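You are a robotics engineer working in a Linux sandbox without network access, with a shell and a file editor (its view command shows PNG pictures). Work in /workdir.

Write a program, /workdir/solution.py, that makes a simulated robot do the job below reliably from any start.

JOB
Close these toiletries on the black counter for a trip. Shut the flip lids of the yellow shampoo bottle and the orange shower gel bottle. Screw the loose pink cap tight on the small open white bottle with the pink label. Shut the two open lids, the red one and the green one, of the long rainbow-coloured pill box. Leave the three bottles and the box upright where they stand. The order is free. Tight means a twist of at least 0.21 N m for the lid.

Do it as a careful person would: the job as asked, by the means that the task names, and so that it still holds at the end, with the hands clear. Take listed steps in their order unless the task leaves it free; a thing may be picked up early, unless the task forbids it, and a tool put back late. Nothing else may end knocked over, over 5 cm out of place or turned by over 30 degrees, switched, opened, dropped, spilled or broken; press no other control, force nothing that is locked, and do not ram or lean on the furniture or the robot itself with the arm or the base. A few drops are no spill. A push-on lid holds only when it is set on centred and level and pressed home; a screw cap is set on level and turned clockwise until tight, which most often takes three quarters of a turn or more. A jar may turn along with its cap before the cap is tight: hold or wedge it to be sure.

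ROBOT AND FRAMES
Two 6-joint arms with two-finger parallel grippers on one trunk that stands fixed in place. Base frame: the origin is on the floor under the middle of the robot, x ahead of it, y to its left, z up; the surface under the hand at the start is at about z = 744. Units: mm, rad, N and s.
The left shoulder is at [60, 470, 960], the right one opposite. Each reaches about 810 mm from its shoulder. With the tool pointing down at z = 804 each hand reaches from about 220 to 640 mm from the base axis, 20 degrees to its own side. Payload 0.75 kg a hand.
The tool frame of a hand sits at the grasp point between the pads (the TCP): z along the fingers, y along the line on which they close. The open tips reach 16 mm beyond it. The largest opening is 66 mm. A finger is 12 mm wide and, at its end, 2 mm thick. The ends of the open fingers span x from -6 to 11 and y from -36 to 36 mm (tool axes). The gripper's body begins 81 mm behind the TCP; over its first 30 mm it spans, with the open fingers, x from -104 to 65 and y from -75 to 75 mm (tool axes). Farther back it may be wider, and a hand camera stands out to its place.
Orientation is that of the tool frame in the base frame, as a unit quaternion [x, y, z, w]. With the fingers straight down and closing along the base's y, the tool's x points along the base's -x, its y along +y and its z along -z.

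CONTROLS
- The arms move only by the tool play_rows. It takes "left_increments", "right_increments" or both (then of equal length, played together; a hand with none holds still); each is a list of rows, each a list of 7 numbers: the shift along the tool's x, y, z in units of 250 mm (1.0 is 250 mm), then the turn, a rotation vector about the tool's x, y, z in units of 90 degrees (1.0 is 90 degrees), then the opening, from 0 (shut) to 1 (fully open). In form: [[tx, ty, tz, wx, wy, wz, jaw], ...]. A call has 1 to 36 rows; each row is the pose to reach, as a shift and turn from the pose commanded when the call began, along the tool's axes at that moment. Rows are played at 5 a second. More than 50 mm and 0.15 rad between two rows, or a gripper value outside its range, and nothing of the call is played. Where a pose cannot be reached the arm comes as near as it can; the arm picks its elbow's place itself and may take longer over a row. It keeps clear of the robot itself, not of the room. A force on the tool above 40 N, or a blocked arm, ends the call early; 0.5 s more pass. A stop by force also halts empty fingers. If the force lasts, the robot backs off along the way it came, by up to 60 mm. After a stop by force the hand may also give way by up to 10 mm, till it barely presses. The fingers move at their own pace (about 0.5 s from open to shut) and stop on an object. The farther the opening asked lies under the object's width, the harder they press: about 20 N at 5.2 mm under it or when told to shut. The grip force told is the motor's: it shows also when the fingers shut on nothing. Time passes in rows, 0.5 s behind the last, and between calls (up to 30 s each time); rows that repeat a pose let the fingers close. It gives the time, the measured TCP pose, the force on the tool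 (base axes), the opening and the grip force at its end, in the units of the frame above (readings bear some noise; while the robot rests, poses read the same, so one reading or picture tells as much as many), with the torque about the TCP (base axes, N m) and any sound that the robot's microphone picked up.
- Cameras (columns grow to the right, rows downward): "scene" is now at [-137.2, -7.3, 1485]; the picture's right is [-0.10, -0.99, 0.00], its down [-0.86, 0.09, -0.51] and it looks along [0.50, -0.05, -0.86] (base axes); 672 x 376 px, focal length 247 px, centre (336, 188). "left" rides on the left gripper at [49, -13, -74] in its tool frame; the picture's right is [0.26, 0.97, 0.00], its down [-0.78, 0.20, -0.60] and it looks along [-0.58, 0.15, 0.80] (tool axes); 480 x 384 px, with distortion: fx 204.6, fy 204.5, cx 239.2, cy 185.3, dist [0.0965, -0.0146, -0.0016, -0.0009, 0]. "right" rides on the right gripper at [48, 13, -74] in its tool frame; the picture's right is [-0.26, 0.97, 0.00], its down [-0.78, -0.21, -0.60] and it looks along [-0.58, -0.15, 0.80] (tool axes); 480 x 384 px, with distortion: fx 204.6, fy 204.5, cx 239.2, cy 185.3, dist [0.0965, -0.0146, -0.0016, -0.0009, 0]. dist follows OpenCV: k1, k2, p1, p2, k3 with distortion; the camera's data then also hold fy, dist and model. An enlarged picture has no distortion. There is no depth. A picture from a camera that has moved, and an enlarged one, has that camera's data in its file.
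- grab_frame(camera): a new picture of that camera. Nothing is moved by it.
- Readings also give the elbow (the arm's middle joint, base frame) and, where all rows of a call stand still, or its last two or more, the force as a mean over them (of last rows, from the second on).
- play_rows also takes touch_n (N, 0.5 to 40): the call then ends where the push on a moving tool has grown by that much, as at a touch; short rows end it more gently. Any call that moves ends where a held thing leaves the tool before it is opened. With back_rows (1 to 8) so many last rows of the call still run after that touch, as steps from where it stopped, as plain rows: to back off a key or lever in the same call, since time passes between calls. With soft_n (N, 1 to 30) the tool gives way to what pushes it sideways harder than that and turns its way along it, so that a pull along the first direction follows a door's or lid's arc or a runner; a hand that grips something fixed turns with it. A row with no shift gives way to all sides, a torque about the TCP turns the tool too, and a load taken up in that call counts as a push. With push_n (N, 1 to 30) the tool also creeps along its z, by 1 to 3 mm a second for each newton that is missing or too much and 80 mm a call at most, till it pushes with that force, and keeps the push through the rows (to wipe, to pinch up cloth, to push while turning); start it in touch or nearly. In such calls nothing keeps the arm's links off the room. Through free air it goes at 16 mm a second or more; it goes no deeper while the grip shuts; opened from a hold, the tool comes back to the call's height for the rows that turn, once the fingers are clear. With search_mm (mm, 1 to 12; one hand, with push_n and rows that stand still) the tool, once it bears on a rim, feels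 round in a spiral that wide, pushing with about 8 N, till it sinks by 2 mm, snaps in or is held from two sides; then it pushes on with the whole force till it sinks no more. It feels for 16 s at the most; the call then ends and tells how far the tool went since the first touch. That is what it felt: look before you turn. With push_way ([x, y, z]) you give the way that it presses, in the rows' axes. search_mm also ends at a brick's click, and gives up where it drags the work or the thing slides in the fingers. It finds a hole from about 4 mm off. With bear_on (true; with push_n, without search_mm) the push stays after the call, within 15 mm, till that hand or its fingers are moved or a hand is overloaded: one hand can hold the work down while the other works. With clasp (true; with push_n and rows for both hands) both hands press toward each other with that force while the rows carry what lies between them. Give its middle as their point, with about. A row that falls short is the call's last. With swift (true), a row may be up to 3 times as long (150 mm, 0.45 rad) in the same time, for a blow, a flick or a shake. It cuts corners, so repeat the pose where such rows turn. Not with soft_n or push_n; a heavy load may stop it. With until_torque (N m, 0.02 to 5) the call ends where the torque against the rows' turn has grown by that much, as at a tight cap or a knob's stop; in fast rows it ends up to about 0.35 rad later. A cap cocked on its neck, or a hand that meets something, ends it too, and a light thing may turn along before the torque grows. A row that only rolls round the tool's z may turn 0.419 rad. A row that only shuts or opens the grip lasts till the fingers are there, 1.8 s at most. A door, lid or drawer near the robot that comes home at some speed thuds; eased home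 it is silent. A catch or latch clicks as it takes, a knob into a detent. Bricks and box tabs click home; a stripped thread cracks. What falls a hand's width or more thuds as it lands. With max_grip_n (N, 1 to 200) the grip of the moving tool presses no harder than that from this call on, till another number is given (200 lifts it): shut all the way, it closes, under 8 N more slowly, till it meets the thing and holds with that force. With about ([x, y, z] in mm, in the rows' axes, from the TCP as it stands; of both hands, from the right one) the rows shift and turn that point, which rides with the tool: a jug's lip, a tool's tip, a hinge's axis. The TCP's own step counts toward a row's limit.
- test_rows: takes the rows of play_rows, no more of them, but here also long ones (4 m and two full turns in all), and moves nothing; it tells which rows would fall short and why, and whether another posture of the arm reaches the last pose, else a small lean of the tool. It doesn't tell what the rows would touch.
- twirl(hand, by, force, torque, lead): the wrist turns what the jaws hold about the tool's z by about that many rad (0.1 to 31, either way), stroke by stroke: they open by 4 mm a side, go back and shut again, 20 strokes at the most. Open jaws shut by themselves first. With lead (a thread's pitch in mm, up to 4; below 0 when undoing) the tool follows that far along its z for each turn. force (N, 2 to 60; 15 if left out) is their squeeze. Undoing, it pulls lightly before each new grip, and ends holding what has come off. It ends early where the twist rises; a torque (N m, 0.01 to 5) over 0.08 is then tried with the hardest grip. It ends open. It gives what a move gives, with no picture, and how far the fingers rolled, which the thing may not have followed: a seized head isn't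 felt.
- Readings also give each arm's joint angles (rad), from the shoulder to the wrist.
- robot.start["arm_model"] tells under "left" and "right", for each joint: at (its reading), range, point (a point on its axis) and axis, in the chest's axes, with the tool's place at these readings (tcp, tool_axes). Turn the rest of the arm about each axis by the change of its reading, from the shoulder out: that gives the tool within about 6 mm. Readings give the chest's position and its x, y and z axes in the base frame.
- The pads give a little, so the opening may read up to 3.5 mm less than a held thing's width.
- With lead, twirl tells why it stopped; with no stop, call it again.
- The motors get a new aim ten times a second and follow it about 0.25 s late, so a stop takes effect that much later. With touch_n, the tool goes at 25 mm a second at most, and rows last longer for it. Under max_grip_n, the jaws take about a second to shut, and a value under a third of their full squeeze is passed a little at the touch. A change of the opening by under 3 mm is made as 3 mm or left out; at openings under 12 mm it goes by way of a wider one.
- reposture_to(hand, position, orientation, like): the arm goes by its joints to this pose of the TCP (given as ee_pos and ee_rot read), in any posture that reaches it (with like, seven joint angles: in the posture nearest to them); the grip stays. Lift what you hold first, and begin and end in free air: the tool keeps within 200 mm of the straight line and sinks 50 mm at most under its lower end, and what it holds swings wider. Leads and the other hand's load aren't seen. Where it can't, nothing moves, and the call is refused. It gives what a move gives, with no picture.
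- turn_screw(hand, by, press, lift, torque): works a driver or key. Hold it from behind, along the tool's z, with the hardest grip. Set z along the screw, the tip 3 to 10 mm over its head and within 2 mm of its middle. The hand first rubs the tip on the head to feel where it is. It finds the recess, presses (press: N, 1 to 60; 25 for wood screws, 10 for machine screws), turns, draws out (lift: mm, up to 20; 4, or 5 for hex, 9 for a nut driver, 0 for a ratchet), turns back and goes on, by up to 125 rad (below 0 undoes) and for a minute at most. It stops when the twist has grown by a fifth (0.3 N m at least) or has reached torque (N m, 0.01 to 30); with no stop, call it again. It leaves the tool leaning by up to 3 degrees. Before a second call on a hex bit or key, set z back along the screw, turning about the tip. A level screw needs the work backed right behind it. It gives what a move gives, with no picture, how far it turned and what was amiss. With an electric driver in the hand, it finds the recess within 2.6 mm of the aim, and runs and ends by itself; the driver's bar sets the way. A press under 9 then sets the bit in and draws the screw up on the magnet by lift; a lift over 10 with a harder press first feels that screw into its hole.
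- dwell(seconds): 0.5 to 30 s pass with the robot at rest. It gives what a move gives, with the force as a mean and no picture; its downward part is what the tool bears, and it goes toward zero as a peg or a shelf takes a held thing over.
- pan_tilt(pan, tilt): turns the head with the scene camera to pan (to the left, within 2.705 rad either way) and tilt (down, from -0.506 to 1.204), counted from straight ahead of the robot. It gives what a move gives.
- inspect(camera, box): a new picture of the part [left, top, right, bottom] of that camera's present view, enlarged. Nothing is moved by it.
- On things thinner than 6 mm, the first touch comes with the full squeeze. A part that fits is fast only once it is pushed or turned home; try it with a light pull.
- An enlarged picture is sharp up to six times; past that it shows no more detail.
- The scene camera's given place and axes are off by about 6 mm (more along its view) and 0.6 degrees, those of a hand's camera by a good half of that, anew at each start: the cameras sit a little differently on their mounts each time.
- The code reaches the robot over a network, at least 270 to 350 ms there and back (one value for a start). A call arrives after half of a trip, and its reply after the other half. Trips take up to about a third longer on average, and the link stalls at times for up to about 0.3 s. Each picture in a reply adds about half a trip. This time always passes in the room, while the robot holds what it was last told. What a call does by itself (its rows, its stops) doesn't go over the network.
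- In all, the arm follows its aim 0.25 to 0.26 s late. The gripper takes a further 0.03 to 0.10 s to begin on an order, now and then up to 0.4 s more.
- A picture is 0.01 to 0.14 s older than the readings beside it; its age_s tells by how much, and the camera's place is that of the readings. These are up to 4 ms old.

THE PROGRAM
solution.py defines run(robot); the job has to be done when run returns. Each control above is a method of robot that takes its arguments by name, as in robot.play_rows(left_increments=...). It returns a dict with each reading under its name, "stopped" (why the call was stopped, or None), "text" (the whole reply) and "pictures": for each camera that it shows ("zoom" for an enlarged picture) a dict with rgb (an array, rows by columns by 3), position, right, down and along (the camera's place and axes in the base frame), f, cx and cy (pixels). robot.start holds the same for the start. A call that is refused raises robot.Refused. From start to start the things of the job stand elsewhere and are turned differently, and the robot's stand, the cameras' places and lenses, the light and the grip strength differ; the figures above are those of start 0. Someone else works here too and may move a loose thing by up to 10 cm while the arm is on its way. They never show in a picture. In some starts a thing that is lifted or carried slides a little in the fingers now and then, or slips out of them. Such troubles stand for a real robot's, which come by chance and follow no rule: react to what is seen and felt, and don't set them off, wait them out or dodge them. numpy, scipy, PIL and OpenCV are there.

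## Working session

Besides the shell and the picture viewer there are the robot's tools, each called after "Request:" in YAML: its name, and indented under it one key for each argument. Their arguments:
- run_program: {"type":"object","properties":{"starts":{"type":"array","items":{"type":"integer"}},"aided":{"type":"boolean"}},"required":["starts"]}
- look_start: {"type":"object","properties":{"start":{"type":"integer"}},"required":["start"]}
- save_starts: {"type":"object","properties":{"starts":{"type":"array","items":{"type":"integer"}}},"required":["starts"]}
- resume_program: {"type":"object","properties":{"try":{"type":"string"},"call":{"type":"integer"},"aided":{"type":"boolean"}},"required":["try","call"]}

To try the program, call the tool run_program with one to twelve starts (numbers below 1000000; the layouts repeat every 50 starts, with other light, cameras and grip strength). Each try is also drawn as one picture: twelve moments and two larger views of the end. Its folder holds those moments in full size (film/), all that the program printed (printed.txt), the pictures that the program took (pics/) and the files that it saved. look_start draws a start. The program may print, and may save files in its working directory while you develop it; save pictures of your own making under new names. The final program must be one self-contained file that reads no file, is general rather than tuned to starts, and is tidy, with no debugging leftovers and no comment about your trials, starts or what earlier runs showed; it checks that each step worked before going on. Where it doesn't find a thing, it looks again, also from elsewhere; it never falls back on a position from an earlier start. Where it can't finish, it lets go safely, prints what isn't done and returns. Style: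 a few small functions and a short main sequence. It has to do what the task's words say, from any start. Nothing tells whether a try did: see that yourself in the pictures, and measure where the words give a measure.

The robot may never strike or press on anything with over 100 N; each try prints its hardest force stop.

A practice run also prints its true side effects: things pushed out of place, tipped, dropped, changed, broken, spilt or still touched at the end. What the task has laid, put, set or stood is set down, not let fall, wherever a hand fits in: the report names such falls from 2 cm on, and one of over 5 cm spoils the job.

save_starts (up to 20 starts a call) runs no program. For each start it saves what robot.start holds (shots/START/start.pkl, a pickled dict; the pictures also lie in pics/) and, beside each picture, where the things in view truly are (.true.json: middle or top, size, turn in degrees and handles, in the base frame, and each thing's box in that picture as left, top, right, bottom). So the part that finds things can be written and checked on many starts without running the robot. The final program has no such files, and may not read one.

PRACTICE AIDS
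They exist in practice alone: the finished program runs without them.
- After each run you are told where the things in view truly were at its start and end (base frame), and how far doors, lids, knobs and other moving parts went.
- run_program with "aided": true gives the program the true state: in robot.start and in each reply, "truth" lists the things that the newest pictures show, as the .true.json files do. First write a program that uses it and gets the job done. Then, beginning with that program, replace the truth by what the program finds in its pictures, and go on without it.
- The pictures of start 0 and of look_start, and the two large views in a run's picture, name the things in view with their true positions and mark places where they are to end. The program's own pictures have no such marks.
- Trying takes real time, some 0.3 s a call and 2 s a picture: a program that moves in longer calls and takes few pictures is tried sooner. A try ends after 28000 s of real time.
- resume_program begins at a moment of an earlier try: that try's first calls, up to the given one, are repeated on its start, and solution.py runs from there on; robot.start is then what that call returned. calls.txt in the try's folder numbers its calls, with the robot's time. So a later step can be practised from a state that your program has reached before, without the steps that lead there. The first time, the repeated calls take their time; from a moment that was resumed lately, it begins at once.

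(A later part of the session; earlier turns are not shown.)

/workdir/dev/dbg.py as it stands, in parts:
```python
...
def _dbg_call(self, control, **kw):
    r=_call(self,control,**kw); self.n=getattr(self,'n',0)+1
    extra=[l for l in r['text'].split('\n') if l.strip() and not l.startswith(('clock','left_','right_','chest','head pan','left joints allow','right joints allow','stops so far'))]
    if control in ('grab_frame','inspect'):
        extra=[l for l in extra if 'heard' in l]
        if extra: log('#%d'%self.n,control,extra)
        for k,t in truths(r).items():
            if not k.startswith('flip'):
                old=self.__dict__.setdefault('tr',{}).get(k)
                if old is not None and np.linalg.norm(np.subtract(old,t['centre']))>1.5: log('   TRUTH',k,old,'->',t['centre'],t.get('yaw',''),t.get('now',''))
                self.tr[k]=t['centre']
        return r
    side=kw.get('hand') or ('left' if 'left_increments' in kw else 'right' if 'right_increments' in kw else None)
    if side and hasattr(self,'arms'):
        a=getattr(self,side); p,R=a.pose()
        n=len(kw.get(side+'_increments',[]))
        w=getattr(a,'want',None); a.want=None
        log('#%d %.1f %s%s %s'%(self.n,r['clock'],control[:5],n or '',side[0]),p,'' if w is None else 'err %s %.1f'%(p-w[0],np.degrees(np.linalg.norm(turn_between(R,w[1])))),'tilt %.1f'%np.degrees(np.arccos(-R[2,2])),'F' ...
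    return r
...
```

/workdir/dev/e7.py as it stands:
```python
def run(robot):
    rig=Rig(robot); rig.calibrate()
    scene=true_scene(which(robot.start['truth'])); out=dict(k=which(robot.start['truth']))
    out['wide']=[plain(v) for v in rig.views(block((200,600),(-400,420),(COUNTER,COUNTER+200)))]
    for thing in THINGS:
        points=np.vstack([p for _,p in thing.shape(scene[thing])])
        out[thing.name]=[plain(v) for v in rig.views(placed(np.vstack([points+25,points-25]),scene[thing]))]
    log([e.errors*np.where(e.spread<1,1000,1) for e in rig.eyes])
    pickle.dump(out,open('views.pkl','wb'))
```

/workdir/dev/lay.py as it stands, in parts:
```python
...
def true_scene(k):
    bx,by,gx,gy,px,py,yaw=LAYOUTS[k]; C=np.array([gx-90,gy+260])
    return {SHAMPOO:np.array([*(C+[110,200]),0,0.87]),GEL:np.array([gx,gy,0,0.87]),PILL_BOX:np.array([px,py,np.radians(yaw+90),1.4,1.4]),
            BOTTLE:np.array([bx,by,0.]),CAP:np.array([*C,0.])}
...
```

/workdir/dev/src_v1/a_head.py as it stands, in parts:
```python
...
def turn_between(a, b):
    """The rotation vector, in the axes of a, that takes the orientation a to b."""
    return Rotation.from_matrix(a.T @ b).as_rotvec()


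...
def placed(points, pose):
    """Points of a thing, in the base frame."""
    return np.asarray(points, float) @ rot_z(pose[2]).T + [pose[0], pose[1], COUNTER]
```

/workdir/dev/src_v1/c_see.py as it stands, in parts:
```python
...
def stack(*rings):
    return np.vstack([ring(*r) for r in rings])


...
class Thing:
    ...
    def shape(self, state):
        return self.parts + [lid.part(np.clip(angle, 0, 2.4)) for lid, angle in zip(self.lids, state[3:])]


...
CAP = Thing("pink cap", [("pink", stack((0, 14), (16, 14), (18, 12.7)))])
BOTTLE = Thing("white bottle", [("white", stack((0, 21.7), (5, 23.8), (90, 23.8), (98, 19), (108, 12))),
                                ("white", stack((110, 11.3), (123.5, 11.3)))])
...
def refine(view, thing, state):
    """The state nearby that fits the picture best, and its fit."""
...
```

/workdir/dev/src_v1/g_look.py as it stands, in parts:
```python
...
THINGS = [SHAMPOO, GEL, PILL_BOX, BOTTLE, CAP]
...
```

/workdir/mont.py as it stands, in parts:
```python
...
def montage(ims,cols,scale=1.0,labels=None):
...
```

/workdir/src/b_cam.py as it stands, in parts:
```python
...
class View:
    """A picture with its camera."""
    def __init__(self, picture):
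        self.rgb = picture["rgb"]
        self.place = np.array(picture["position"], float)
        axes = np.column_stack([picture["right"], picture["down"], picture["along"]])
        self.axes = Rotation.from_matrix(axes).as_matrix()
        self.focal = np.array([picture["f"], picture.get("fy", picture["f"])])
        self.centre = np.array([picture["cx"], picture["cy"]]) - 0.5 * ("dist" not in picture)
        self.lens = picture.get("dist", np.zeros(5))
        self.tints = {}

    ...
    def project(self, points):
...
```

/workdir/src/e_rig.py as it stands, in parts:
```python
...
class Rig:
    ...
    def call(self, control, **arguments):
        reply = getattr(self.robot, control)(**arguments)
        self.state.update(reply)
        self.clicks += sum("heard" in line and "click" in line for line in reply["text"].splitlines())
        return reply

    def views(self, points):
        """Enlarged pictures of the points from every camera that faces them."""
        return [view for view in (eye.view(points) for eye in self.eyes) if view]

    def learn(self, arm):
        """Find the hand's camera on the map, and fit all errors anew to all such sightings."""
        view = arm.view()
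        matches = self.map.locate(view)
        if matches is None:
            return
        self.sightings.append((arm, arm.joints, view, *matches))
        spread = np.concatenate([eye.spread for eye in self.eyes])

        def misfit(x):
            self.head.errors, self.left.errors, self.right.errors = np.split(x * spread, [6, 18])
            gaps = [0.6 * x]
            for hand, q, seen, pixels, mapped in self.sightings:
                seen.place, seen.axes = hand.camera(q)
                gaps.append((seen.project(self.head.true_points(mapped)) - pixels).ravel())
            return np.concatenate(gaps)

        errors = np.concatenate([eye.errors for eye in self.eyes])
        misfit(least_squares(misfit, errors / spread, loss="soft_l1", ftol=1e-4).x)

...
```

```bash
cd /workdir && grep -v "^#.*repos" runs/011_start7/log.txt | cut -c1-250 | tail -12; cat > dev/vw.py <<'EOF'
import os,pickle,sys,glob,time; os.chdir('/workdir/tmp')
for f in sorted(glob.glob('/workdir/src/*.py'))+['/workdir/dev/lay.py']: exec(open(f).read())
sys.path.insert(0,'/workdir'); from mont import montage
np.set_printoptions(suppress=True,linewidth=220,precision=2)
def mkview(d):
    v=View.__new__(View); v.__dict__.update(d); v.tints={}; return v
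def draw(v,things):
    im=np.ascontiguousarray(v.rgb[:,:,::-1])
    for thing,state in things:
        for c,p in thing.shape(state):
            cv2.polylines(im,[np.int32(cv2.convexHull(np.float32(v.project(placed(p,state))))*16)],True,(0,255,0),1,cv2.LINE_AA,4)
    return im
EOF
rm -f tmp/m.png; python3 - <<'EOF'
exec(open('/workdir/dev/vw.py').read())
D=pickle.load(open('/workdir/runs/011_start7/views.pkl','rb')); sc=true_scene(D['k'])
ims=[cv2.resize(draw(mkview(d),[]),(480,384)) for d in D['wide']]
for t in THINGS:
    vs=[mkview(d) for d in D[t.name]]
    print(t.name,[ (v.rgb.shape,v.focal[0],v.lens[0]) for v in vs][1:],[round(refine(v,t,sc[t])[1],2) for v in vs],[refine(v,t,sc[t])[0][:2]-sc[t][:2] for v in vs])
    ims+=[cv2.resize(draw(v,[(t,sc[t])]),(480,384)) for v in vs]+[ims[0]*0]*(3-len(vs))
ims=[ims[3*c+r] for r in range(3) for c in range(6)]
cv2.imwrite('m.png',montage(ims,6,0.62))
EOF
```

```text
   learn right tcp shift [1.6 1.6 0. ] rms 0.38 0.6s
   learn right tcp shift [1.9 0.1 1.3] rms 0.21 0.8s
[array([ -4.1,   8.9,   8.4,  -1.8,  -4.8, -14.8]), array([  0.8,  -2. ,  -2. ,  -6.8,   0.4,  -0.1,  -3.7,  -6.8,   8.2,  16.7, -10.9,   9.5]), array([  0.9,   2.3,  -1.8,   1.3,  -1.2,  -1.5, -16.8,  -3.4,   2.7,  59.6,  -1.9, -18. ])]
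shampoo bottle [((384, 480, 3), np.float64(457.1), np.float64(0.0)), ((384, 480, 3), np.float64(1094.4), np.float64(0.0))] [np.float64(0.5), np.float64(0.48), np.float64(0.5)] [array([-2.97, -0.53]), array([-1.28, -1.36]), array([-1.9 ,  1.12])]
shower gel bottle [((384, 480, 3), np.float64(1231.8), np.float64(0.0)), ((384, 480, 3), np.float64(925.3), np.float64(0.0))] [np.float64(0.55), np.float64(0.46), np.float64(0.6)] [array([-1.93,  1.06]), array([ 1.58, -4.95]), array([1.37, 6.38])]
pill box [((384, 480, 3), np.float64(1242.9), np.float64(0.0)), ((384, 480, 3), np.float64(1247.8), np.float64(0.0))] [np.float64(0.28), np.float64(0.74), np.float64(0.79)] [array([-0.39,  2.06]), array([ 1.78, -3.39]), array([0.89, 4.98])]
white bottle [((384, 480, 3), np.float64(1123.4), np.float64(0.0)), ((384, 480, 3), np.float64(1150.2), np.float64(0.0))] [np.float64(0.59), np.float64(0.34), np.float64(0.38)] [array([-1.19,  0.59]), array([ 0.76, -3.03]), array([0.82, 7.65])]
pink cap [((384, 480, 3), np.float64(1246.6), np.float64(0.0)), ((384, 480, 3), np.float64(1245.4), np.float64(0.0))] [np.float64(0.7), np.float64(0.57), np.float64(0.57)] [array([-1.06,  0.37]), array([-0.08, -1.65]), array([0.21, 3.93])]
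```

View /workdir/tmp/m.png

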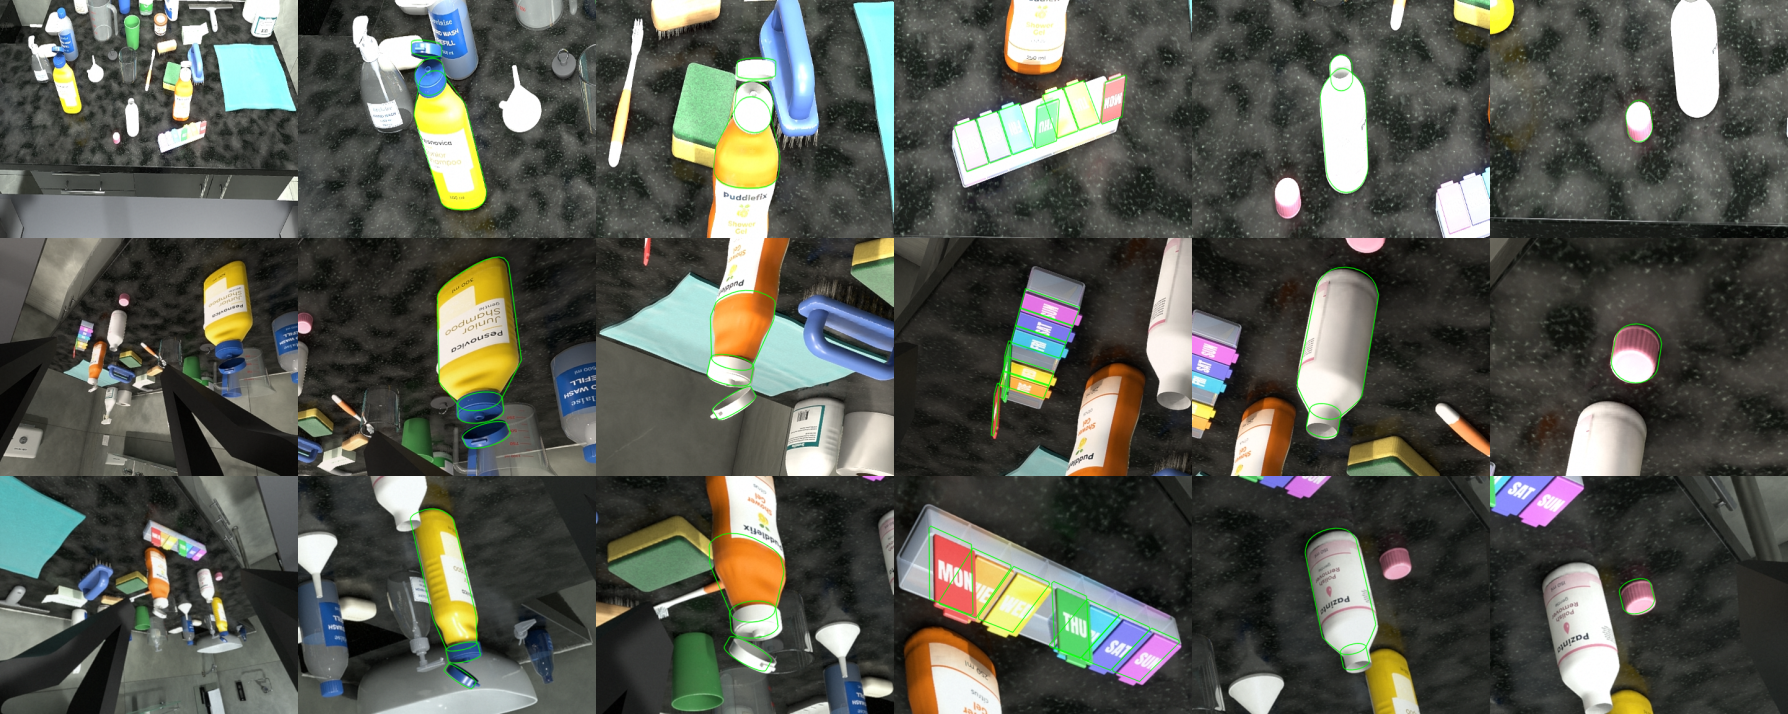

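```bash
cd /workdir && ls runs/011_start7/pics/*.png | xargs -n1 basename | tr '\n' ' '; python3 - <<'EOF'
exec(open('/workdir/dev/vw.py').read())
import json
P='/workdir/runs/011_start7/pics/'
def load(f):
    j=json.load(open(f[:-4]+'.json')); j['rgb']=cv2.imread(f)[:,:,::-1]; return View(j),j
fs=sorted(glob.glob(P+'*.png'))
base={}
for f in fs:
    v,j=load(f); n=f.split('_')[-1][:-4]
    if n!='zoom': base[n]=v; continue
    c=[k for k,b in base.items() if np.linalg.norm(b.place-v.place)<1]
    if not c or int(os.path.basename(f)[:3])<36: continue
    b=base[c[0]]
    h,w=v.rgb.shape[:2]; uv=np.stack(np.meshgrid(np.arange(w),np.arange(h)),-1)
    rays=np.concatenate([(uv-v.centre)/v.focal,np.ones((h,w,1))],-1)@v.axes.T
    px=b.project(b.place+rays*100)
    A=cv2.remap(b.rgb.mean(2).astype(np.float32),px.astype(np.float32),None,cv2.INTER_CUBIC)
    k=v.focal[0]/b.focal[0]
    B=cv2.GaussianBlur(v.rgb.mean(2).astype(np.float32),(0,0),0.5*k)
    W=np.eye(2,3,dtype=np.float32)
    try:
        cc,W=cv2.findTransformECC(B,A,W,cv2.MOTION_TRANSLATION)
        print(os.path.basename(f),c,'k %.1f'%k,'axes diff',turn_between(b.axes,v.axes)*1000,'shift base px',W[:,2]/k,round(cc,3))
    except Exception as e: print(f,'fail')
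print(j)
EOF
```

```text
000_left.png 000_right.png 000_scene.png 002_scene.png 005_zoom.png 006_zoom.png 008_zoom.png 009_zoom.png 012_left.png 015_left.png 017_left.png 020_left.png 022_left.png 025_left.png 028_left.png 031_right.png 034_right.png 036_right.png 039_right.png 041_right.png 045_right.png 047_right.png 048_zoom.png 050_zoom.png 051_zoom.png 052_zoom.png 053_zoom.png 054_zoom.png 055_zoom.png 056_zoom.png 057_zoom.png 058_zoom.png 059_zoom.png 060_zoom.png 062_zoom.png 063_zoom.png 064_zoom.png 065_zoom.png 066_zoom.png 067_zoom.png 048_zoom.png ['scene'] k 1.7 axes diff [0. 0. 0.] shift base px [-0.03  0.02] 0.92
051_zoom.png ['right'] k 1.4 axes diff [ 0.24 -0.09  1.04] shift base px [-0.14 -0.46] 0.951
052_zoom.png ['scene'] k 4.2 axes diff [0. 0. 0.] shift base px [-0.01 -0.03] 0.976
055_zoom.png ['scene'] k 6.0 axes diff [0. 0. 0.] shift base px [-0.01  0.01] 0.924
058_zoom.png ['scene'] k 6.0 axes diff [0. 0. 0.] shift base px [ 0.04 -0.03] 0.98
062_zoom.png ['scene'] k 6.0 axes diff [0. 0. 0.] shift base px [0.   0.02] 0.979
065_zoom.png ['scene'] k 6.0 axes diff [0. 0. 0.] shift base px [0.01 0.07] 0.977
{'position': [197.8, -445.8, 1119.5], 'right': [-0.7955, 0.5905, 0.1353], 'down': [0.3286, 0.2329, 0.9153], 'along': [0.509, 0.7727, -0.3792], 'f': 1245.4, 'cx': 7.1, 'cy': 522.7, 'age_s': 0.015, 'rgb': array([[[ 93, 222, 115],
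        [ 91, 222, 114],
        [ 92, 222, 114],
        ...,
        [117, 122, 112],
        [118, 122, 113],
        [117, 121, 112]],

       [[ 94, 223, 116],
        [ 93, 223, 116],
        [ 93, 224, 117],
        ...,
        [118, 122, 113],
        [119, 123, 114],
        [116, 121, 113]],

       [[ 92, 224, 116],
        [ 92, 223, 116],
        [ 94, 225, 117],
        ...,
        [117, 122, 113],
        [119, 123, 115],
        [121, 125, 116]],

       ...,

       [[ 65,  68,  64],
        [ 72,  75,  71],
        [ 70,  71,  67],
        ...,
        [ 33,  35,  34],
        [ 33,  35,  34],
        [ 30,  33,  32]],

       [[ 66,  68,  63],
        [ 70,  72,  67],
        [ 65,  66,  62],
        ...,
        [ 30,  35,  32],
        [ 31,  35,  32],
        [ 33,  37,  34]],

       [[ 66,  70,  65],
        [ 70,  73,  69],
        [ 63,  64,  61],
        ...,
        [ 28,  34,  30],
        [ 27,  31,  29],
        [ 30,  34,  32]]], shape=(384, 480, 3), dtype=uint8)}
```

```bash
cd /workdir && python3 - <<'EOF'
exec(open('/workdir/dev/vw.py').read())
import json
P='/workdir/runs/011_start7/pics/'
def load(f):
    j=json.load(open(f[:-4]+'.json')); j['rgb']=cv2.imread(f)[:,:,::-1]; return View(j),j
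fs=sorted(glob.glob(P+'*.png'))
base={}
for f in fs:
    v,j=load(f); n=f.split('_')[-1][:-4]
    if n!='zoom': base[n]=v; continue
    c=[k for k,b in base.items() if np.linalg.norm(b.place-v.place)<20 and k!='scene']
    if not c or int(os.path.basename(f)[:3])<36: continue
    b=base[c[0]]
    h,w=v.rgb.shape[:2]; uv=np.stack(np.meshgrid(np.arange(w),np.arange(h)),-1)
    rays=np.concatenate([(uv-v.centre)/v.focal,np.ones((h,w,1))],-1)@v.axes.T
    px=b.project(b.place+rays*100)
    A=cv2.remap(b.rgb.mean(2).astype(np.float32),px.astype(np.float32),None,cv2.INTER_CUBIC)
    k=v.focal[0]/b.focal[0]
    B=cv2.GaussianBlur(v.rgb.mean(2).astype(np.float32),(0,0),0.5*k)
    W=np.eye(2,3,dtype=np.float32)
    try:
        cc,W=cv2.findTransformECC(B,A,W,cv2.MOTION_TRANSLATION)
        print(os.path.basename(f),c,'k %.1f'%k,v.place-b.place,'axes diff',turn_between(b.axes,v.axes)*1000,'shift base px',W[:,2]/k,round(cc,3))
    except Exception as e: print(f,'fail')
EOF
sed -n '20,40p' runs/011_start7/calls.txt | tr '\n' ';'
```

```text
050_zoom.png ['left'] k 1.3 [-0.9  0.2 -0.9] axes diff [-3.51  2.34 -1.18] shift base px [-0.9  -0.91] 0.981
051_zoom.png ['right'] k 1.4 [-0.2  0.  -0.5] axes diff [ 0.24 -0.09  1.04] shift base px [-0.14 -0.46] 0.951
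053_zoom.png ['left'] k 2.2 [-0.9  0.2 -0.9] axes diff [-3.6   2.39 -1.09] shift base px [-0.81 -0.97] 0.965
054_zoom.png ['right'] k 5.3 [-0.5  0.  -0.9] axes diff [ 0.31 -0.26  1.65] shift base px [-0.29 -0.48] 0.99
056_zoom.png ['left'] k 6.0 [-0.9  0.2 -0.9] axes diff [-3.69  2.4  -1.  ] shift base px [-0.58 -0.74] 0.989
057_zoom.png ['right'] k 4.5 [-0.6  0.  -1.1] axes diff [ 0.36 -0.25  2.09] shift base px [-0.28 -0.64] 0.99
059_zoom.png ['left'] k 6.1 [-1.   0.2 -0.9] axes diff [-3.86  2.45 -0.89] shift base px [-0.57 -0.89] 0.987
060_zoom.png ['right'] k 6.1 [-0.7  0.  -1.3] axes diff [ 0.38 -0.37  2.34] shift base px [-0.3 -0.8] 0.995
063_zoom.png ['left'] k 5.5 [-1.   0.2 -0.9] axes diff [-3.93  2.46 -0.81] shift base px [-0.53 -0.91] 0.99
064_zoom.png ['right'] k 5.6 [-0.8  0.  -1.4] axes diff [ 0.34 -0.48  2.61] shift base px [-0.24 -0.78] 0.993
066_zoom.png ['left'] k 6.1 [-1.   0.2 -0.9] axes diff [-4.03  2.51 -0.71] shift base px [-0.66 -1.  ] 0.995
067_zoom.png ['right'] k 6.1 [-0.7 -0.1 -1.4] axes diff [ 0.39 -0.4   2.57] shift base px [-0.22 -0.81] 0.993
20 34.8 s grab_frame;21 37.9 s reposture_to;22 38.2 s grab_frame;23 43.0 s reposture_to;24 43.4 s grab_frame;25 48.6 s reposture_to;26 49.0 s grab_frame;27 52.2 s reposture_to;28 52.6 s grab_frame;29 55.5 s reposture_to;30 55.9 s grab_frame;31 60.5 s reposture_to;32 60.9 s grab_frame;33 65.9 s reposture_to;34 66.3 s grab_frame;35 69.4 s reposture_to;36 69.8 s grab_frame;37 71.0 s inspect;38 71.6 s inspect;39 72.0 s inspect;40 72.5 s inspect;
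```

```bash
cd /workdir && sed -i 's/ - 0.5 \* ("dist" not in picture)/ - 0.5/' src/b_cam.py && python3 - <<'EOF'
s=open('/workdir/src/e_rig.py').read()
s=s.replace('''        view = arm.view()
''','''        self.call("dwell", seconds=1.5)
        view = arm.view()
''')
open('/workdir/src/e_rig.py','w').write(s)
s=open('/workdir/dev/dbg.py').read()
s=s.replace("    if side and hasattr(self,'arms'):","    if side and hasattr(self,'eyes'):")
open('/workdir/dev/dbg.py','w').write(s)
EOF
grep -n "0.5$" src/b_cam.py; ./mkd.sh dev/lay.py dev/e7.py && echo ok
```

```text
33:        self.centre = np.array([picture["cx"], picture["cy"]]) - 0.5
ok
```

Request:
run_program:
  starts: [7,58,19,3,67]
  aided: true

```text
start 7: the program ran to its end; ended at 113 s after 68 calls; force stops 0; side effects: none; picture: runs/012_start7/film.png
truly, at the start (base frame, mm): junior shampoo bottle flip lid middle [510.0, 340.0, 958.0], turned to 50.0 degrees (shut 0.0, open 150.0); shower gel bottle flip lid middle [490.0, -120.0, 938.0], turned to 50.0 degrees (shut 0.0, open 150.0); polish remover bottle middle [423.0, 77.0, 810.0], turned 3.0 degrees; flip middle [404.0, -197.0, 789.0], turned to 80.0 degrees (shut 0.0, open 125.0); flip middle [380.0, -123.0, 789.0], turned to 80.0 degrees (shut 0.0, open 125.0); shower gel bottle middle [480.0, -120.0, 832.0], turned -90.0 degrees; flip middle [406.0, -141.0, 768.0], turned to -0.0 degrees (shut 0.0, open 125.0); flip middle [414.0, -166.0, 768.0], turned to -0.0 degrees (shut 0.0, open 125.0); flip middle [390.0, -92.0, 768.0], turned to -0.0 degrees (shut 0.0, open 125.0); flip middle [382.0, -67.0, 768.0], turned to -0.0 degrees (shut 0.0, open 125.0); flip middle [374.0, -43.0, 768.0], turned to -0.0 degrees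 (shut 0.0, open 125.0); pill box middle [397.0, -117.0, 755.0], turned 108.0 degrees; spare pump head middle [622.0, 499.0, 895.0], slid to -0.0 (shut 0.0, open 11.0); spare pump middle [630.0, 500.0, 813.0], turned -82.0 degrees
truly, at the end (base frame, mm): junior shampoo bottle flip lid middle [510.0, 340.0, 958.0], turned to 50.0 degrees (shut 0.0, open 150.0); shower gel bottle flip lid middle [490.0, -120.0, 938.0], turned to 50.0 degrees (shut 0.0, open 150.0); polish remover bottle middle [423.0, 77.0, 810.0], turned 3.0 degrees; flip middle [404.0, -197.0, 789.0], turned to 80.0 degrees (shut 0.0, open 125.0); flip middle [380.0, -123.0, 789.0], turned to 80.0 degrees (shut 0.0, open 125.0); junior shampoo bottle middle [500.0, 340.0, 841.0], turned -90.0 degrees; flip middle [414.0, -166.0, 768.0], turned to -0.0 degrees (shut 0.0, open 125.0); flip middle [406.0, -141.0, 768.0], turned to -0.0 degrees (shut 0.0, open 125.0); lid middle [390.0, 140.0, 753.0], turned -90.0 degrees; shower gel bottle middle [480.0, -120.0, 832.0], turned -90.0 degrees; spare pump head middle [622.0, 499.0, 895.0], slid to -0.0 (shut 0.0, open 11.0); pill box middle [397.0, -117.0, 755.0], turned 108.0 degrees; flip middle [390.0, -92.0, 768.0], turned to -0.0 degrees (shut 0.0, open 125.0)
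truly, parts that move: junior shampoo bottle flip lid turns from 0 (shut) to 150 (open) degrees: 50 at the start, 50 to 50 on the way, 50 at the end; shower gel bottle flip lid turns from 0 (shut) to 150 (open) degrees: 50 at the start, 50 to 50 on the way, 50 at the end; flip turns from 0 (shut) to 125 (open) degrees: 80 at the start, 80 to 80 on the way, 80 at the end; flip turns from 0 (shut) to 125 (open) degrees: 80 at the start, 80 to 80 on the way, 80 at the end; flip turns from 0 (shut) to 125 (open) degrees: -0 at the start, -0 to -0 on the way, -0 at the end; flip turns from 0 (shut) to 125 (open) degrees: -0 at the start, -0 to -0 on the way, -0 at the end; flip turns from 0 (shut) to 125 (open) degrees: -0 at the start, -0 to -0 on the way, -0 at the end; flip turns from 0 (shut) to 125 (open) degrees: -0 at the start, -0 to -0 on the way, -0 at the end

start 58: the program ran to its end; ended at 113 s after 68 calls; force stops 0; side effects: none; picture: runs/012_start58/film.png
truly, at the start (base frame, mm): junior shampoo bottle flip lid middle [410.0, 290.0, 958.0], turned to 50.0 degrees (shut 0.0, open 150.0); shower gel bottle flip lid middle [390.0, -170.0, 938.0], turned to 50.0 degrees (shut 0.0, open 150.0); polish remover bottle middle [262.0, 23.0, 810.0], turned -42.0 degrees; flip middle [257.0, -226.0, 789.0], turned to 80.0 degrees (shut 0.0, open 125.0); flip middle [279.0, -151.0, 789.0], turned to 80.0 degrees (shut 0.0, open 125.0); shower gel bottle middle [380.0, -170.0, 832.0], turned -90.0 degrees; flip middle [282.0, -206.0, 768.0], turned to -0.0 degrees (shut 0.0, open 125.0); flip middle [290.0, -181.0, 768.0], turned to -0.0 degrees (shut 0.0, open 125.0); lid middle [290.0, 90.0, 753.0], turned -90.0 degrees;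 junior shampoo bottle middle [400.0, 290.0, 841.0], turned -90.0 degrees; flip middle [304.0, -131.0, 768.0], turned to -0.0 degrees (shut 0.0, open 125.0); flip middle [312.0, -106.0, 768.0], turned to -0.0 degrees (shut 0.0, open 125.0); pill box middle [296.0, -156.0, 755.0], turned 74.0 degrees; flip middle [319.0, -81.0, 768.0], turned to -0.0 degrees (shut 0.0, open 125.0); scrubbing brush middle [577.0, -250.0, 786.0], turned 5.0 degrees; sponge middle [530.0, -140.0, 760.0]
truly, at the end (base frame, mm): junior shampoo bottle flip lid middle [410.0, 290.0, 958.0], turned to 50.0 degrees (shut 0.0, open 150.0); shower gel bottle flip lid middle [390.0, -170.0, 938.0], turned to 50.0 degrees (shut 0.0, open 150.0); polish remover bottle middle [262.0, 23.0, 810.0], turned -42.0 degrees; flip middle [257.0, -226.0, 789.0], turned to 80.0 degrees (shut 0.0, open 125.0); flip middle [279.0, -151.0, 789.0], turned to 80.0 degrees (shut 0.0, open 125.0); junior shampoo bottle middle [400.0, 290.0, 841.0], turned -90.0 degrees; spare pump head middle [522.0, 449.0, 895.0], slid to -0.0 (shut 0.0, open 11.0); shower gel bottle middle [380.0, -170.0, 832.0], turned -90.0 degrees; flip middle [282.0, -206.0, 768.0], turned to -0.0 degrees (shut 0.0, open 125.0); flip middle [290.0, -181.0, 768.0], turned to -0.0 degrees (shut 0.0, open 125.0); spare pump middle [530.0, 450.0, 813.0], turned -82.0 degrees; pill box middle [296.0, -156.0, 755.0], turned 74.0 degrees; flip middle [304.0, -131.0, 768.0], turned to -0.0 degrees (shut 0.0, open 125.0); clear spare bottle middle [530.0, 450.0, 805.0], turned -82.0 degrees; flip middle [312.0, -106.0, 768.0], turned to -0.0 degrees (shut 0.0, open 125.0); blue refill cap middle [640.0, 350.0, 910.0], turned -98.0 degrees
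truly, parts that move: junior shampoo bottle flip lid turns from 0 (shut) to 150 (open) degrees: 50 at the start, 50 to 50 on the way, 50 at the end; shower gel bottle flip lid turns from 0 (shut) to 150 (open) degrees: 50 at the start, 50 to 50 on the way, 50 at the end; flip turns from 0 (shut) to 125 (open) degrees: 80 at the start, 80 to 80 on the way, 80 at the end; flip turns from 0 (shut) to 125 (open) degrees: 80 at the start, 80 to 80 on the way, 80 at the end; flip turns from 0 (shut) to 125 (open) degrees: -0 at the start, -0 to -0 on the way, -0 at the end; flip turns from 0 (shut) to 125 (open) degrees: -0 at the start, -0 to -0 on the way, -0 at the end; flip turns from 0 (shut) to 125 (open) degrees: -0 at the start, -0 to -0 on the way, -0 at the end; flip turns from 0 (shut) to 125 (open) degrees: -0 at the start, -0 to -0 on the way, -0 at the end

start 19: the program ran to its end; ended at 113 s after 67 calls; force stops 0; side effects: none; picture: runs/012_start19/film.png
truly, at the start (base frame, mm): junior shampoo bottle flip lid middle [410.0, 240.0, 958.0], turned to 50.0 degrees (shut 0.0, open 150.0); shower gel bottle flip lid middle [390.0, -220.0, 938.0], turned to 50.0 degrees (shut 0.0, open 150.0); polish remover bottle middle [431.0, 109.0, 810.0], turned -124.0 degrees; flip middle [236.0, -316.0, 789.0], turned to 80.0 degrees (shut 0.0, open 125.0); flip middle [228.0, -239.0, 789.0], turned to 80.0 degrees (shut 0.0, open 125.0); shower gel bottle middle [380.0, -220.0, 832.0], turned -90.0 degrees; lid middle [290.0, 40.0, 753.0], turned -90.0 degrees; junior shampoo bottle middle [400.0, 240.0, 841.0], turned -90.0 degrees; flip middle [252.0, -289.0, 768.0], turned to -0.0 degrees (shut 0.0, open 125.0); flip middle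 [250.0, -263.0, 768.0], turned to -0.0 degrees (shut 0.0, open 125.0); scrubbing brush middle [577.0, -300.0, 786.0], turned 5.0 degrees; flip middle [244.0, -211.0, 768.0], turned to -0.0 degrees (shut 0.0, open 125.0); flip middle [239.0, -159.0, 768.0], turned to -0.0 degrees (shut 0.0, open 125.0); pill box middle [246.0, -237.0, 755.0], turned 96.0 degrees; flip middle [242.0, -185.0, 768.0], turned to -0.0 degrees (shut 0.0, open 125.0); sponge middle [530.0, -190.0, 760.0]
truly, at the end (base frame, mm): junior shampoo bottle flip lid middle [410.0, 240.0, 958.0], turned to 50.0 degrees (shut 0.0, open 150.0); shower gel bottle flip lid middle [390.0, -220.0, 938.0], turned to 50.0 degrees (shut 0.0, open 150.0); polish remover bottle middle [431.0, 109.0, 810.0], turned -124.0 degrees; flip middle [236.0, -316.0, 789.0], turned to 80.0 degrees (shut 0.0, open 125.0); flip middle [228.0, -239.0, 789.0], turned to 80.0 degrees (shut 0.0, open 125.0); flip middle [252.0, -289.0, 768.0], turned to -0.0 degrees (shut 0.0, open 125.0); junior shampoo bottle middle [400.0, 240.0, 841.0], turned -90.0 degrees; shower gel bottle middle [380.0, -220.0, 832.0], turned -90.0 degrees; flip middle [250.0, -263.0, 768.0], turned to -0.0 degrees (shut 0.0, open 125.0); spare pump head middle [522.0, 399.0, 895.0], slid to -0.0 (shut 0.0, open 11.0); flip middle [244.0, -211.0, 768.0], turned to -0.0 degrees (shut 0.0, open 125.0); pill box middle [246.0, -237.0, 755.0], turned 96.0 degrees; flip middle [242.0, -185.0, 768.0], turned to -0.0 degrees (shut 0.0, open 125.0); spare pump middle [530.0, 400.0, 813.0], turned -82.0 degrees; flip middle [239.0, -159.0, 768.0], turned to -0.0 degrees (shut 0.0, open 125.0); clear spare bottle middle [530.0, 400.0, 805.0], turned -82.0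 degrees
truly, parts that move: junior shampoo bottle flip lid turns from 0 (shut) to 150 (open) degrees: 50 at the start, 50 to 50 on the way, 50 at the end; shower gel bottle flip lid turns from 0 (shut) to 150 (open) degrees: 50 at the start, 50 to 50 on the way, 50 at the end; flip turns from 0 (shut) to 125 (open) degrees: 80 at the start, 80 to 80 on the way, 80 at the end; flip turns from 0 (shut) to 125 (open) degrees: 80 at the start, 80 to 80 on the way, 80 at the end; flip turns from 0 (shut) to 125 (open) degrees: -0 at the start, -0 to -0 on the way, -0 at the end; flip turns from 0 (shut) to 125 (open) degrees: -0 at the start, -0 to -0 on the way, -0 at the end; flip turns from 0 (shut) to 125 (open) degrees: -0 at the start, -0 to -0 on the way, -0 at the end; flip turns from 0 (shut) to 125 (open) degrees: -0 at the start, -0 to -0 on the way, -0 at the end

start 3: the program ran to its end; ended at 110 s after 68 calls; force stops 0; side effects: none; picture: runs/012_start3/film.png
truly, at the start (base frame, mm): junior shampoo bottle flip lid middle [460.0, 290.0, 958.0], turned to 50.0 degrees (shut 0.0, open 150.0); shower gel bottle flip lid middle [440.0, -170.0, 938.0], turned to 50.0 degrees (shut 0.0, open 150.0); polish remover bottle middle [480.0, 189.0, 810.0], turned 130.0 degrees; flip middle [297.0, -45.0, 789.0], turned to 80.0 degrees (shut 0.0, open 125.0); flip middle [329.0, -116.0, 789.0], turned to 80.0 degrees (shut 0.0, open 125.0); shower gel bottle middle [430.0, -170.0, 832.0], turned -90.0 degrees; flip middle [290.0, -76.0, 768.0], turned to -0.0 degrees (shut 0.0, open 125.0); flip middle [301.0, -100.0, 768.0], turned to -0.0 degrees (shut 0.0, open 125.0); flip middle [323.0, -147.0, 768.0], turned to -0.0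 degrees (shut 0.0, open 125.0); flip middle [334.0, -171.0, 768.0], turned to -0.0 degrees (shut 0.0, open 125.0); pill box middle [313.0, -123.0, 755.0], turned -65.0 degrees; flip middle [345.0, -194.0, 768.0], turned to -0.0 degrees (shut 0.0, open 125.0); lid middle [340.0, 90.0, 753.0], turned -90.0 degrees; spare pump head middle [572.0, 449.0, 895.0], slid to -0.0 (shut 0.0, open 11.0); spare pump middle [580.0, 450.0, 813.0], turned -82.0 degrees; soap pump head middle [554.0, 939.0, 755.0], slid to -0.0 (shut 0.0, open 11.0)
truly, at the end (base frame, mm): junior shampoo bottle flip lid middle [460.0, 290.0, 958.0], turned to 50.0 degrees (shut 0.0, open 150.0); shower gel bottle flip lid middle [440.0, -170.0, 938.0], turned to 50.0 degrees (shut 0.0, open 150.0); polish remover bottle middle [480.0, 189.0, 810.0], turned 130.0 degrees; flip middle [297.0, -45.0, 789.0], turned to 80.0 degrees (shut 0.0, open 125.0); flip middle [329.0, -116.0, 789.0], turned to 80.0 degrees (shut 0.0, open 125.0); junior shampoo bottle middle [450.0, 290.0, 841.0], turned -90.0 degrees; flip middle [345.0, -194.0, 768.0], turned to -0.0 degrees (shut 0.0, open 125.0); shower gel bottle middle [430.0, -170.0, 832.0], turned -90.0 degrees; spare pump head middle [572.0, 449.0, 895.0], slid to -0.0 (shut 0.0, open 11.0); flip middle [334.0, -171.0, 768.0], turned to -0.0 degrees (shut 0.0, open 125.0); flip middle [323.0, -147.0, 768.0], turned to -0.0 degrees (shut 0.0, open 125.0); spare pump middle [580.0, 450.0, 813.0], turned -82.0 degrees; flip middle [301.0, -100.0, 768.0], turned to -0.0 degrees (shut 0.0, open 125.0); pill box middle [313.0, -123.0, 755.0], turned -65.0 degrees; flip middle [290.0, -76.0, 768.0], turned to -0.0 degrees (shut 0.0, open 125.0); lid middle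 [340.0, 90.0, 753.0], turned -90.0 degrees
truly, parts that move: junior shampoo bottle flip lid turns from 0 (shut) to 150 (open) degrees: 50 at the start, 50 to 50 on the way, 50 at the end; shower gel bottle flip lid turns from 0 (shut) to 150 (open) degrees: 50 at the start, 50 to 50 on the way, 50 at the end; flip turns from 0 (shut) to 125 (open) degrees: 80 at the start, 80 to 80 on the way, 80 at the end; flip turns from 0 (shut) to 125 (open) degrees: 80 at the start, 80 to 80 on the way, 80 at the end; flip turns from 0 (shut) to 125 (open) degrees: -0 at the start, -0 to -0 on the way, -0 at the end; flip turns from 0 (shut) to 125 (open) degrees: -0 at the start, -0 to -0 on the way, -0 at the end; flip turns from 0 (shut) to 125 (open) degrees: -0 at the start, -0 to -0 on the way, -0 at the end; flip turns from 0 (shut) to 125 (open) degrees: -0 at the start, -0 to -0 on the way, -0 at the end

start 67: the program ran to its end; ended at 115 s after 68 calls; force stops 0; side effects: none; picture: runs/012_start67/film.png
truly, at the start (base frame, mm): junior shampoo bottle flip lid middle [460.0, 290.0, 958.0], turned to 50.0 degrees (shut 0.0, open 150.0); shower gel bottle flip lid middle [440.0, -170.0, 938.0], turned to 50.0 degrees (shut 0.0, open 150.0); polish remover bottle middle [450.0, -75.0, 810.0], turned 167.0 degrees; flip middle [243.0, -214.0, 789.0], turned to 80.0 degrees (shut 0.0, open 125.0); flip middle [298.0, -158.0, 789.0], turned to 80.0 degrees (shut 0.0, open 125.0); shower gel bottle middle [430.0, -170.0, 832.0], turned -90.0 degrees; lid middle [340.0, 90.0, 753.0], turned -90.0 degrees; flip middle [293.0, -190.0, 768.0], turned to -0.0 degrees (shut 0.0, open 125.0); flip middle [275.0, -209.0, 768.0], turned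 to -0.0 degrees (shut 0.0, open 125.0); flip middle [330.0, -153.0, 768.0], turned to -0.0 degrees (shut 0.0, open 125.0); flip middle [348.0, -135.0, 768.0], turned to -0.0 degrees (shut 0.0, open 125.0); flip middle [367.0, -116.0, 768.0], turned to -0.0 degrees (shut 0.0, open 125.0); pill box middle [311.0, -171.0, 755.0], turned 45.0 degrees; junior shampoo bottle middle [450.0, 290.0, 841.0], turned -90.0 degrees; tumbler middle [590.0, 60.0, 790.0], turned -90.0 degrees
truly, at the end (base frame, mm): junior shampoo bottle flip lid middle [460.0, 290.0, 958.0], turned to 50.0 degrees (shut 0.0, open 150.0); shower gel bottle flip lid middle [440.0, -170.0, 938.0], turned to 50.0 degrees (shut 0.0, open 150.0); polish remover bottle middle [450.0, -75.0, 810.0], turned 167.0 degrees; flip middle [243.0, -214.0, 789.0], turned to 80.0 degrees (shut 0.0, open 125.0); flip middle [298.0, -158.0, 789.0], turned to 80.0 degrees (shut 0.0, open 125.0); junior shampoo bottle middle [450.0, 290.0, 841.0], turned -90.0 degrees; flip middle [275.0, -209.0, 768.0], turned to -0.0 degrees (shut 0.0, open 125.0); flip middle [293.0, -190.0, 768.0], turned to -0.0 degrees (shut 0.0, open 125.0); shower gel bottle middle [430.0, -170.0, 832.0], turned -90.0 degrees; spare pump head middle [572.0, 449.0, 895.0], slid to -0.0 (shut 0.0, open 11.0); flip middle [330.0, -153.0, 768.0], turned to -0.0 degrees (shut 0.0, open 125.0); pill box middle [311.0, -171.0, 755.0], turned 45.0 degrees; flip middle [348.0, -135.0, 768.0], turned to -0.0 degrees (shut 0.0, open 125.0); spare pump middle [580.0, 450.0, 813.0], turned -82.0 degrees; flip middle [367.0, -116.0, 768.0], turned to -0.0 degrees (shut 0.0, open 125.0); lid middle [340.0, 90.0, 753.0], turned -90.0 degrees
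truly, parts that move: junior shampoo bottle flip lid turns from 0 (shut) to 150 (open) degrees: 50 at the start, 50 to 50 on the way, 50 at the end; shower gel bottle flip lid turns from 0 (shut) to 150 (open) degrees: 50 at the start, 50 to 50 on the way, 50 at the end; flip turns from 0 (shut) to 125 (open) degrees: 80 at the start, 80 to 80 on the way, 80 at the end; flip turns from 0 (shut) to 125 (open) degrees: 80 at the start, 80 to 80 on the way, 80 at the end; flip turns from 0 (shut) to 125 (open) degrees: -0 at the start, -0 to -0 on the way, -0 at the end; flip turns from 0 (shut) to 125 (open) degrees: -0 at the start, -0 to -0 on the way, -0 at the end; flip turns from 0 (shut) to 125 (open) degrees: -0 at the start, -0 to -0 on the way, -0 at the end; flip turns from 0 (shut) to 125 (open) degrees: -0 at the start, -0 to -0 on the way, -0 at the end
```

```bash
cd /workdir && python3 - <<'EOF'
exec(open('/workdir/dev/vw.py').read())
np.set_printoptions(precision=1)
for d in sorted(glob.glob('/workdir/runs/012_*')):
    D=pickle.load(open(d+'/views.pkl','rb')); sc=true_scene(D['k']); print(d)
    for t in THINGS:
        vs=[mkview(x) for x in D[t.name]]; r=[refine(v,t,sc[t]) for v in vs]
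        print('  %-18s'%t.name,' '.join('%.2f %s%s'%(f,s[:2]-sc[t][:2],np.degrees(s[2:]-sc[t][2:]).round().astype(int) if t.lids else '') for s,f in r))
EOF
```

```text
/workdir/runs/012_start19
  shampoo bottle     0.61 [4.1 2.3][0 1] 0.41 [4.1 1.7][ 0 -1] 0.48 [2.9 4.6][1 2]
  shower gel bottle  0.71 [8.7 1. ][1 1] 0.39 [ 9.4 -1.1][9 0] 0.59 [9.2 3.3][1 1]
  pill box           0.84 [9.5 0.1][ 0  0 -1] 0.53 [9.8 0.3][ 0  4 -2]
  white bottle       0.43 [5.6 2.1] 0.35 [5.8 1.6] 0.43 [6.3 8.1]
  pink cap           0.59 [5.7 0.7] 0.41 [6.4 1.4] 0.68 [5.1 1.6]
/workdir/runs/012_start3
  shampoo bottle     0.55 [-4.8  3.7][-1  0] 0.48 [-5.4  1.9][2 0] 0.45 [-5.7  0.8][-1 -1]
  shower gel bottle  0.66 [-0.7  4. ][1 0] 0.38 [-3.   6.8][5 0] 0.50 [-0.7  7. ][0 0]
  pill box           0.72 [-1.4  2.6][0 2 1] 0.74 [-2.7  4. ][ 0  0 -1] 0.79 [-1.5  4.2][0 1 0]
  white bottle       0.24 [-3.8  3.9] 0.23 [-4.4  2.3] 0.27 [-4.3  3.5]
  pink cap           0.70 [-2.7  2.9] 0.54 [-4.   3.4] 0.56 [-3.   1.7]
/workdir/runs/012_start58
  shampoo bottle     0.62 [-10.6   5.1][0 1] 0.44 [-11.5   4.8][ 1 -1] 0.13 [9.2 2.2][-11 -25]
  shower gel bottle  0.72 [-2.5  5.1][1 0] 0.37 [-4.4  5.8][ 7 -1] 0.54 [-2.   7.9][1 1]
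  pill box           0.90 [-1.7  3.6][ 1 -3 -4] 0.48 [-2.8  4. ][-1 -8  2] 0.77 [-2.2  4.9][ 1 -1 -1]
  white bottle       0.44 [-5.1  3.1] 0.04 [ 7. -5.] 0.03 [ 3.5 -0.5]
  pink cap           0.44 [-6.9  3.4] 0.37 [-8.4  5.2] 0.08 [-7.3  1.2]
/workdir/runs/012_start67
  shampoo bottle     0.59 [-4.5  5.5][2 2] 0.49 [-4.4  4.4][1 0] 0.43 [-3.7 13.3][4 6]
  shower gel bottle  0.66 [2.9 2.3][1 1] 0.42 [1.6 1.7][3 1] 0.54 [4.4 5. ][2 2]
  pill box           0.77 [2.5 0.4][ 1 -5 -1] 0.44 [2.  3.3][ 1 -9 -3] 0.58 [2.9 2.4][2 1 1]
  white bottle       0.48 [1.8 3.1] 0.38 [1.7 2.1] 0.30 [4.1 8.8]
  pink cap           0.71 [-2.2  2.7] 0.60 [-1.9  3.9] 0.44 [-2.  7.]
/workdir/runs/012_start7
  shampoo bottle     0.51 [-0.6 -0.3][1 2] 0.51 [ 1.1 -2. ][1 1] 0.46 [-1.  -4.4][ 0 -1]
  shower gel bottle  0.54 [1.  0.9][2 0] 0.46 [ 1.8 -5.2][-2  1] 0.54 [2.2 4.6][1 0]
  pill box           0.26 [2.1 1.7][ 0  5 -1] 0.75 [ 2.5 -2.9][ 0 -3 -1] 0.82 [2.4 2.8][ 0 -1 -1]
  white bottle       0.57 [1.4 0.7] 0.39 [ 1.8 -3.5] 0.41 [1.6 3.4]
  pink cap           0.71 [1.3 0.5] 0.55 [ 1.4 -1.8] 0.55 [ 1.3 -0.7]
```

```bash
cd /workdir && rm -f tmp/m.png; python3 - <<'EOF'
exec(open('/workdir/dev/vw.py').read())
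ims=[]
for d in ['58','3','19']:
    D=pickle.load(open(f'/workdir/runs/012_start{d}/views.pkl','rb')); sc=true_scene(D['k'])
    for t in (BOTTLE,CAP):
        vs=[mkview(x) for x in D[t.name]]; s=refine(vs[0],t,sc[t])[0]
        ims+=[cv2.resize(draw(v,[(t,s)]),(480,384 if v.rgb.shape[1]==480 else 269)) for v in vs]
cv2.imwrite('m.png',montage(ims,6,0.55))
EOF
```

```text
(no output)
```

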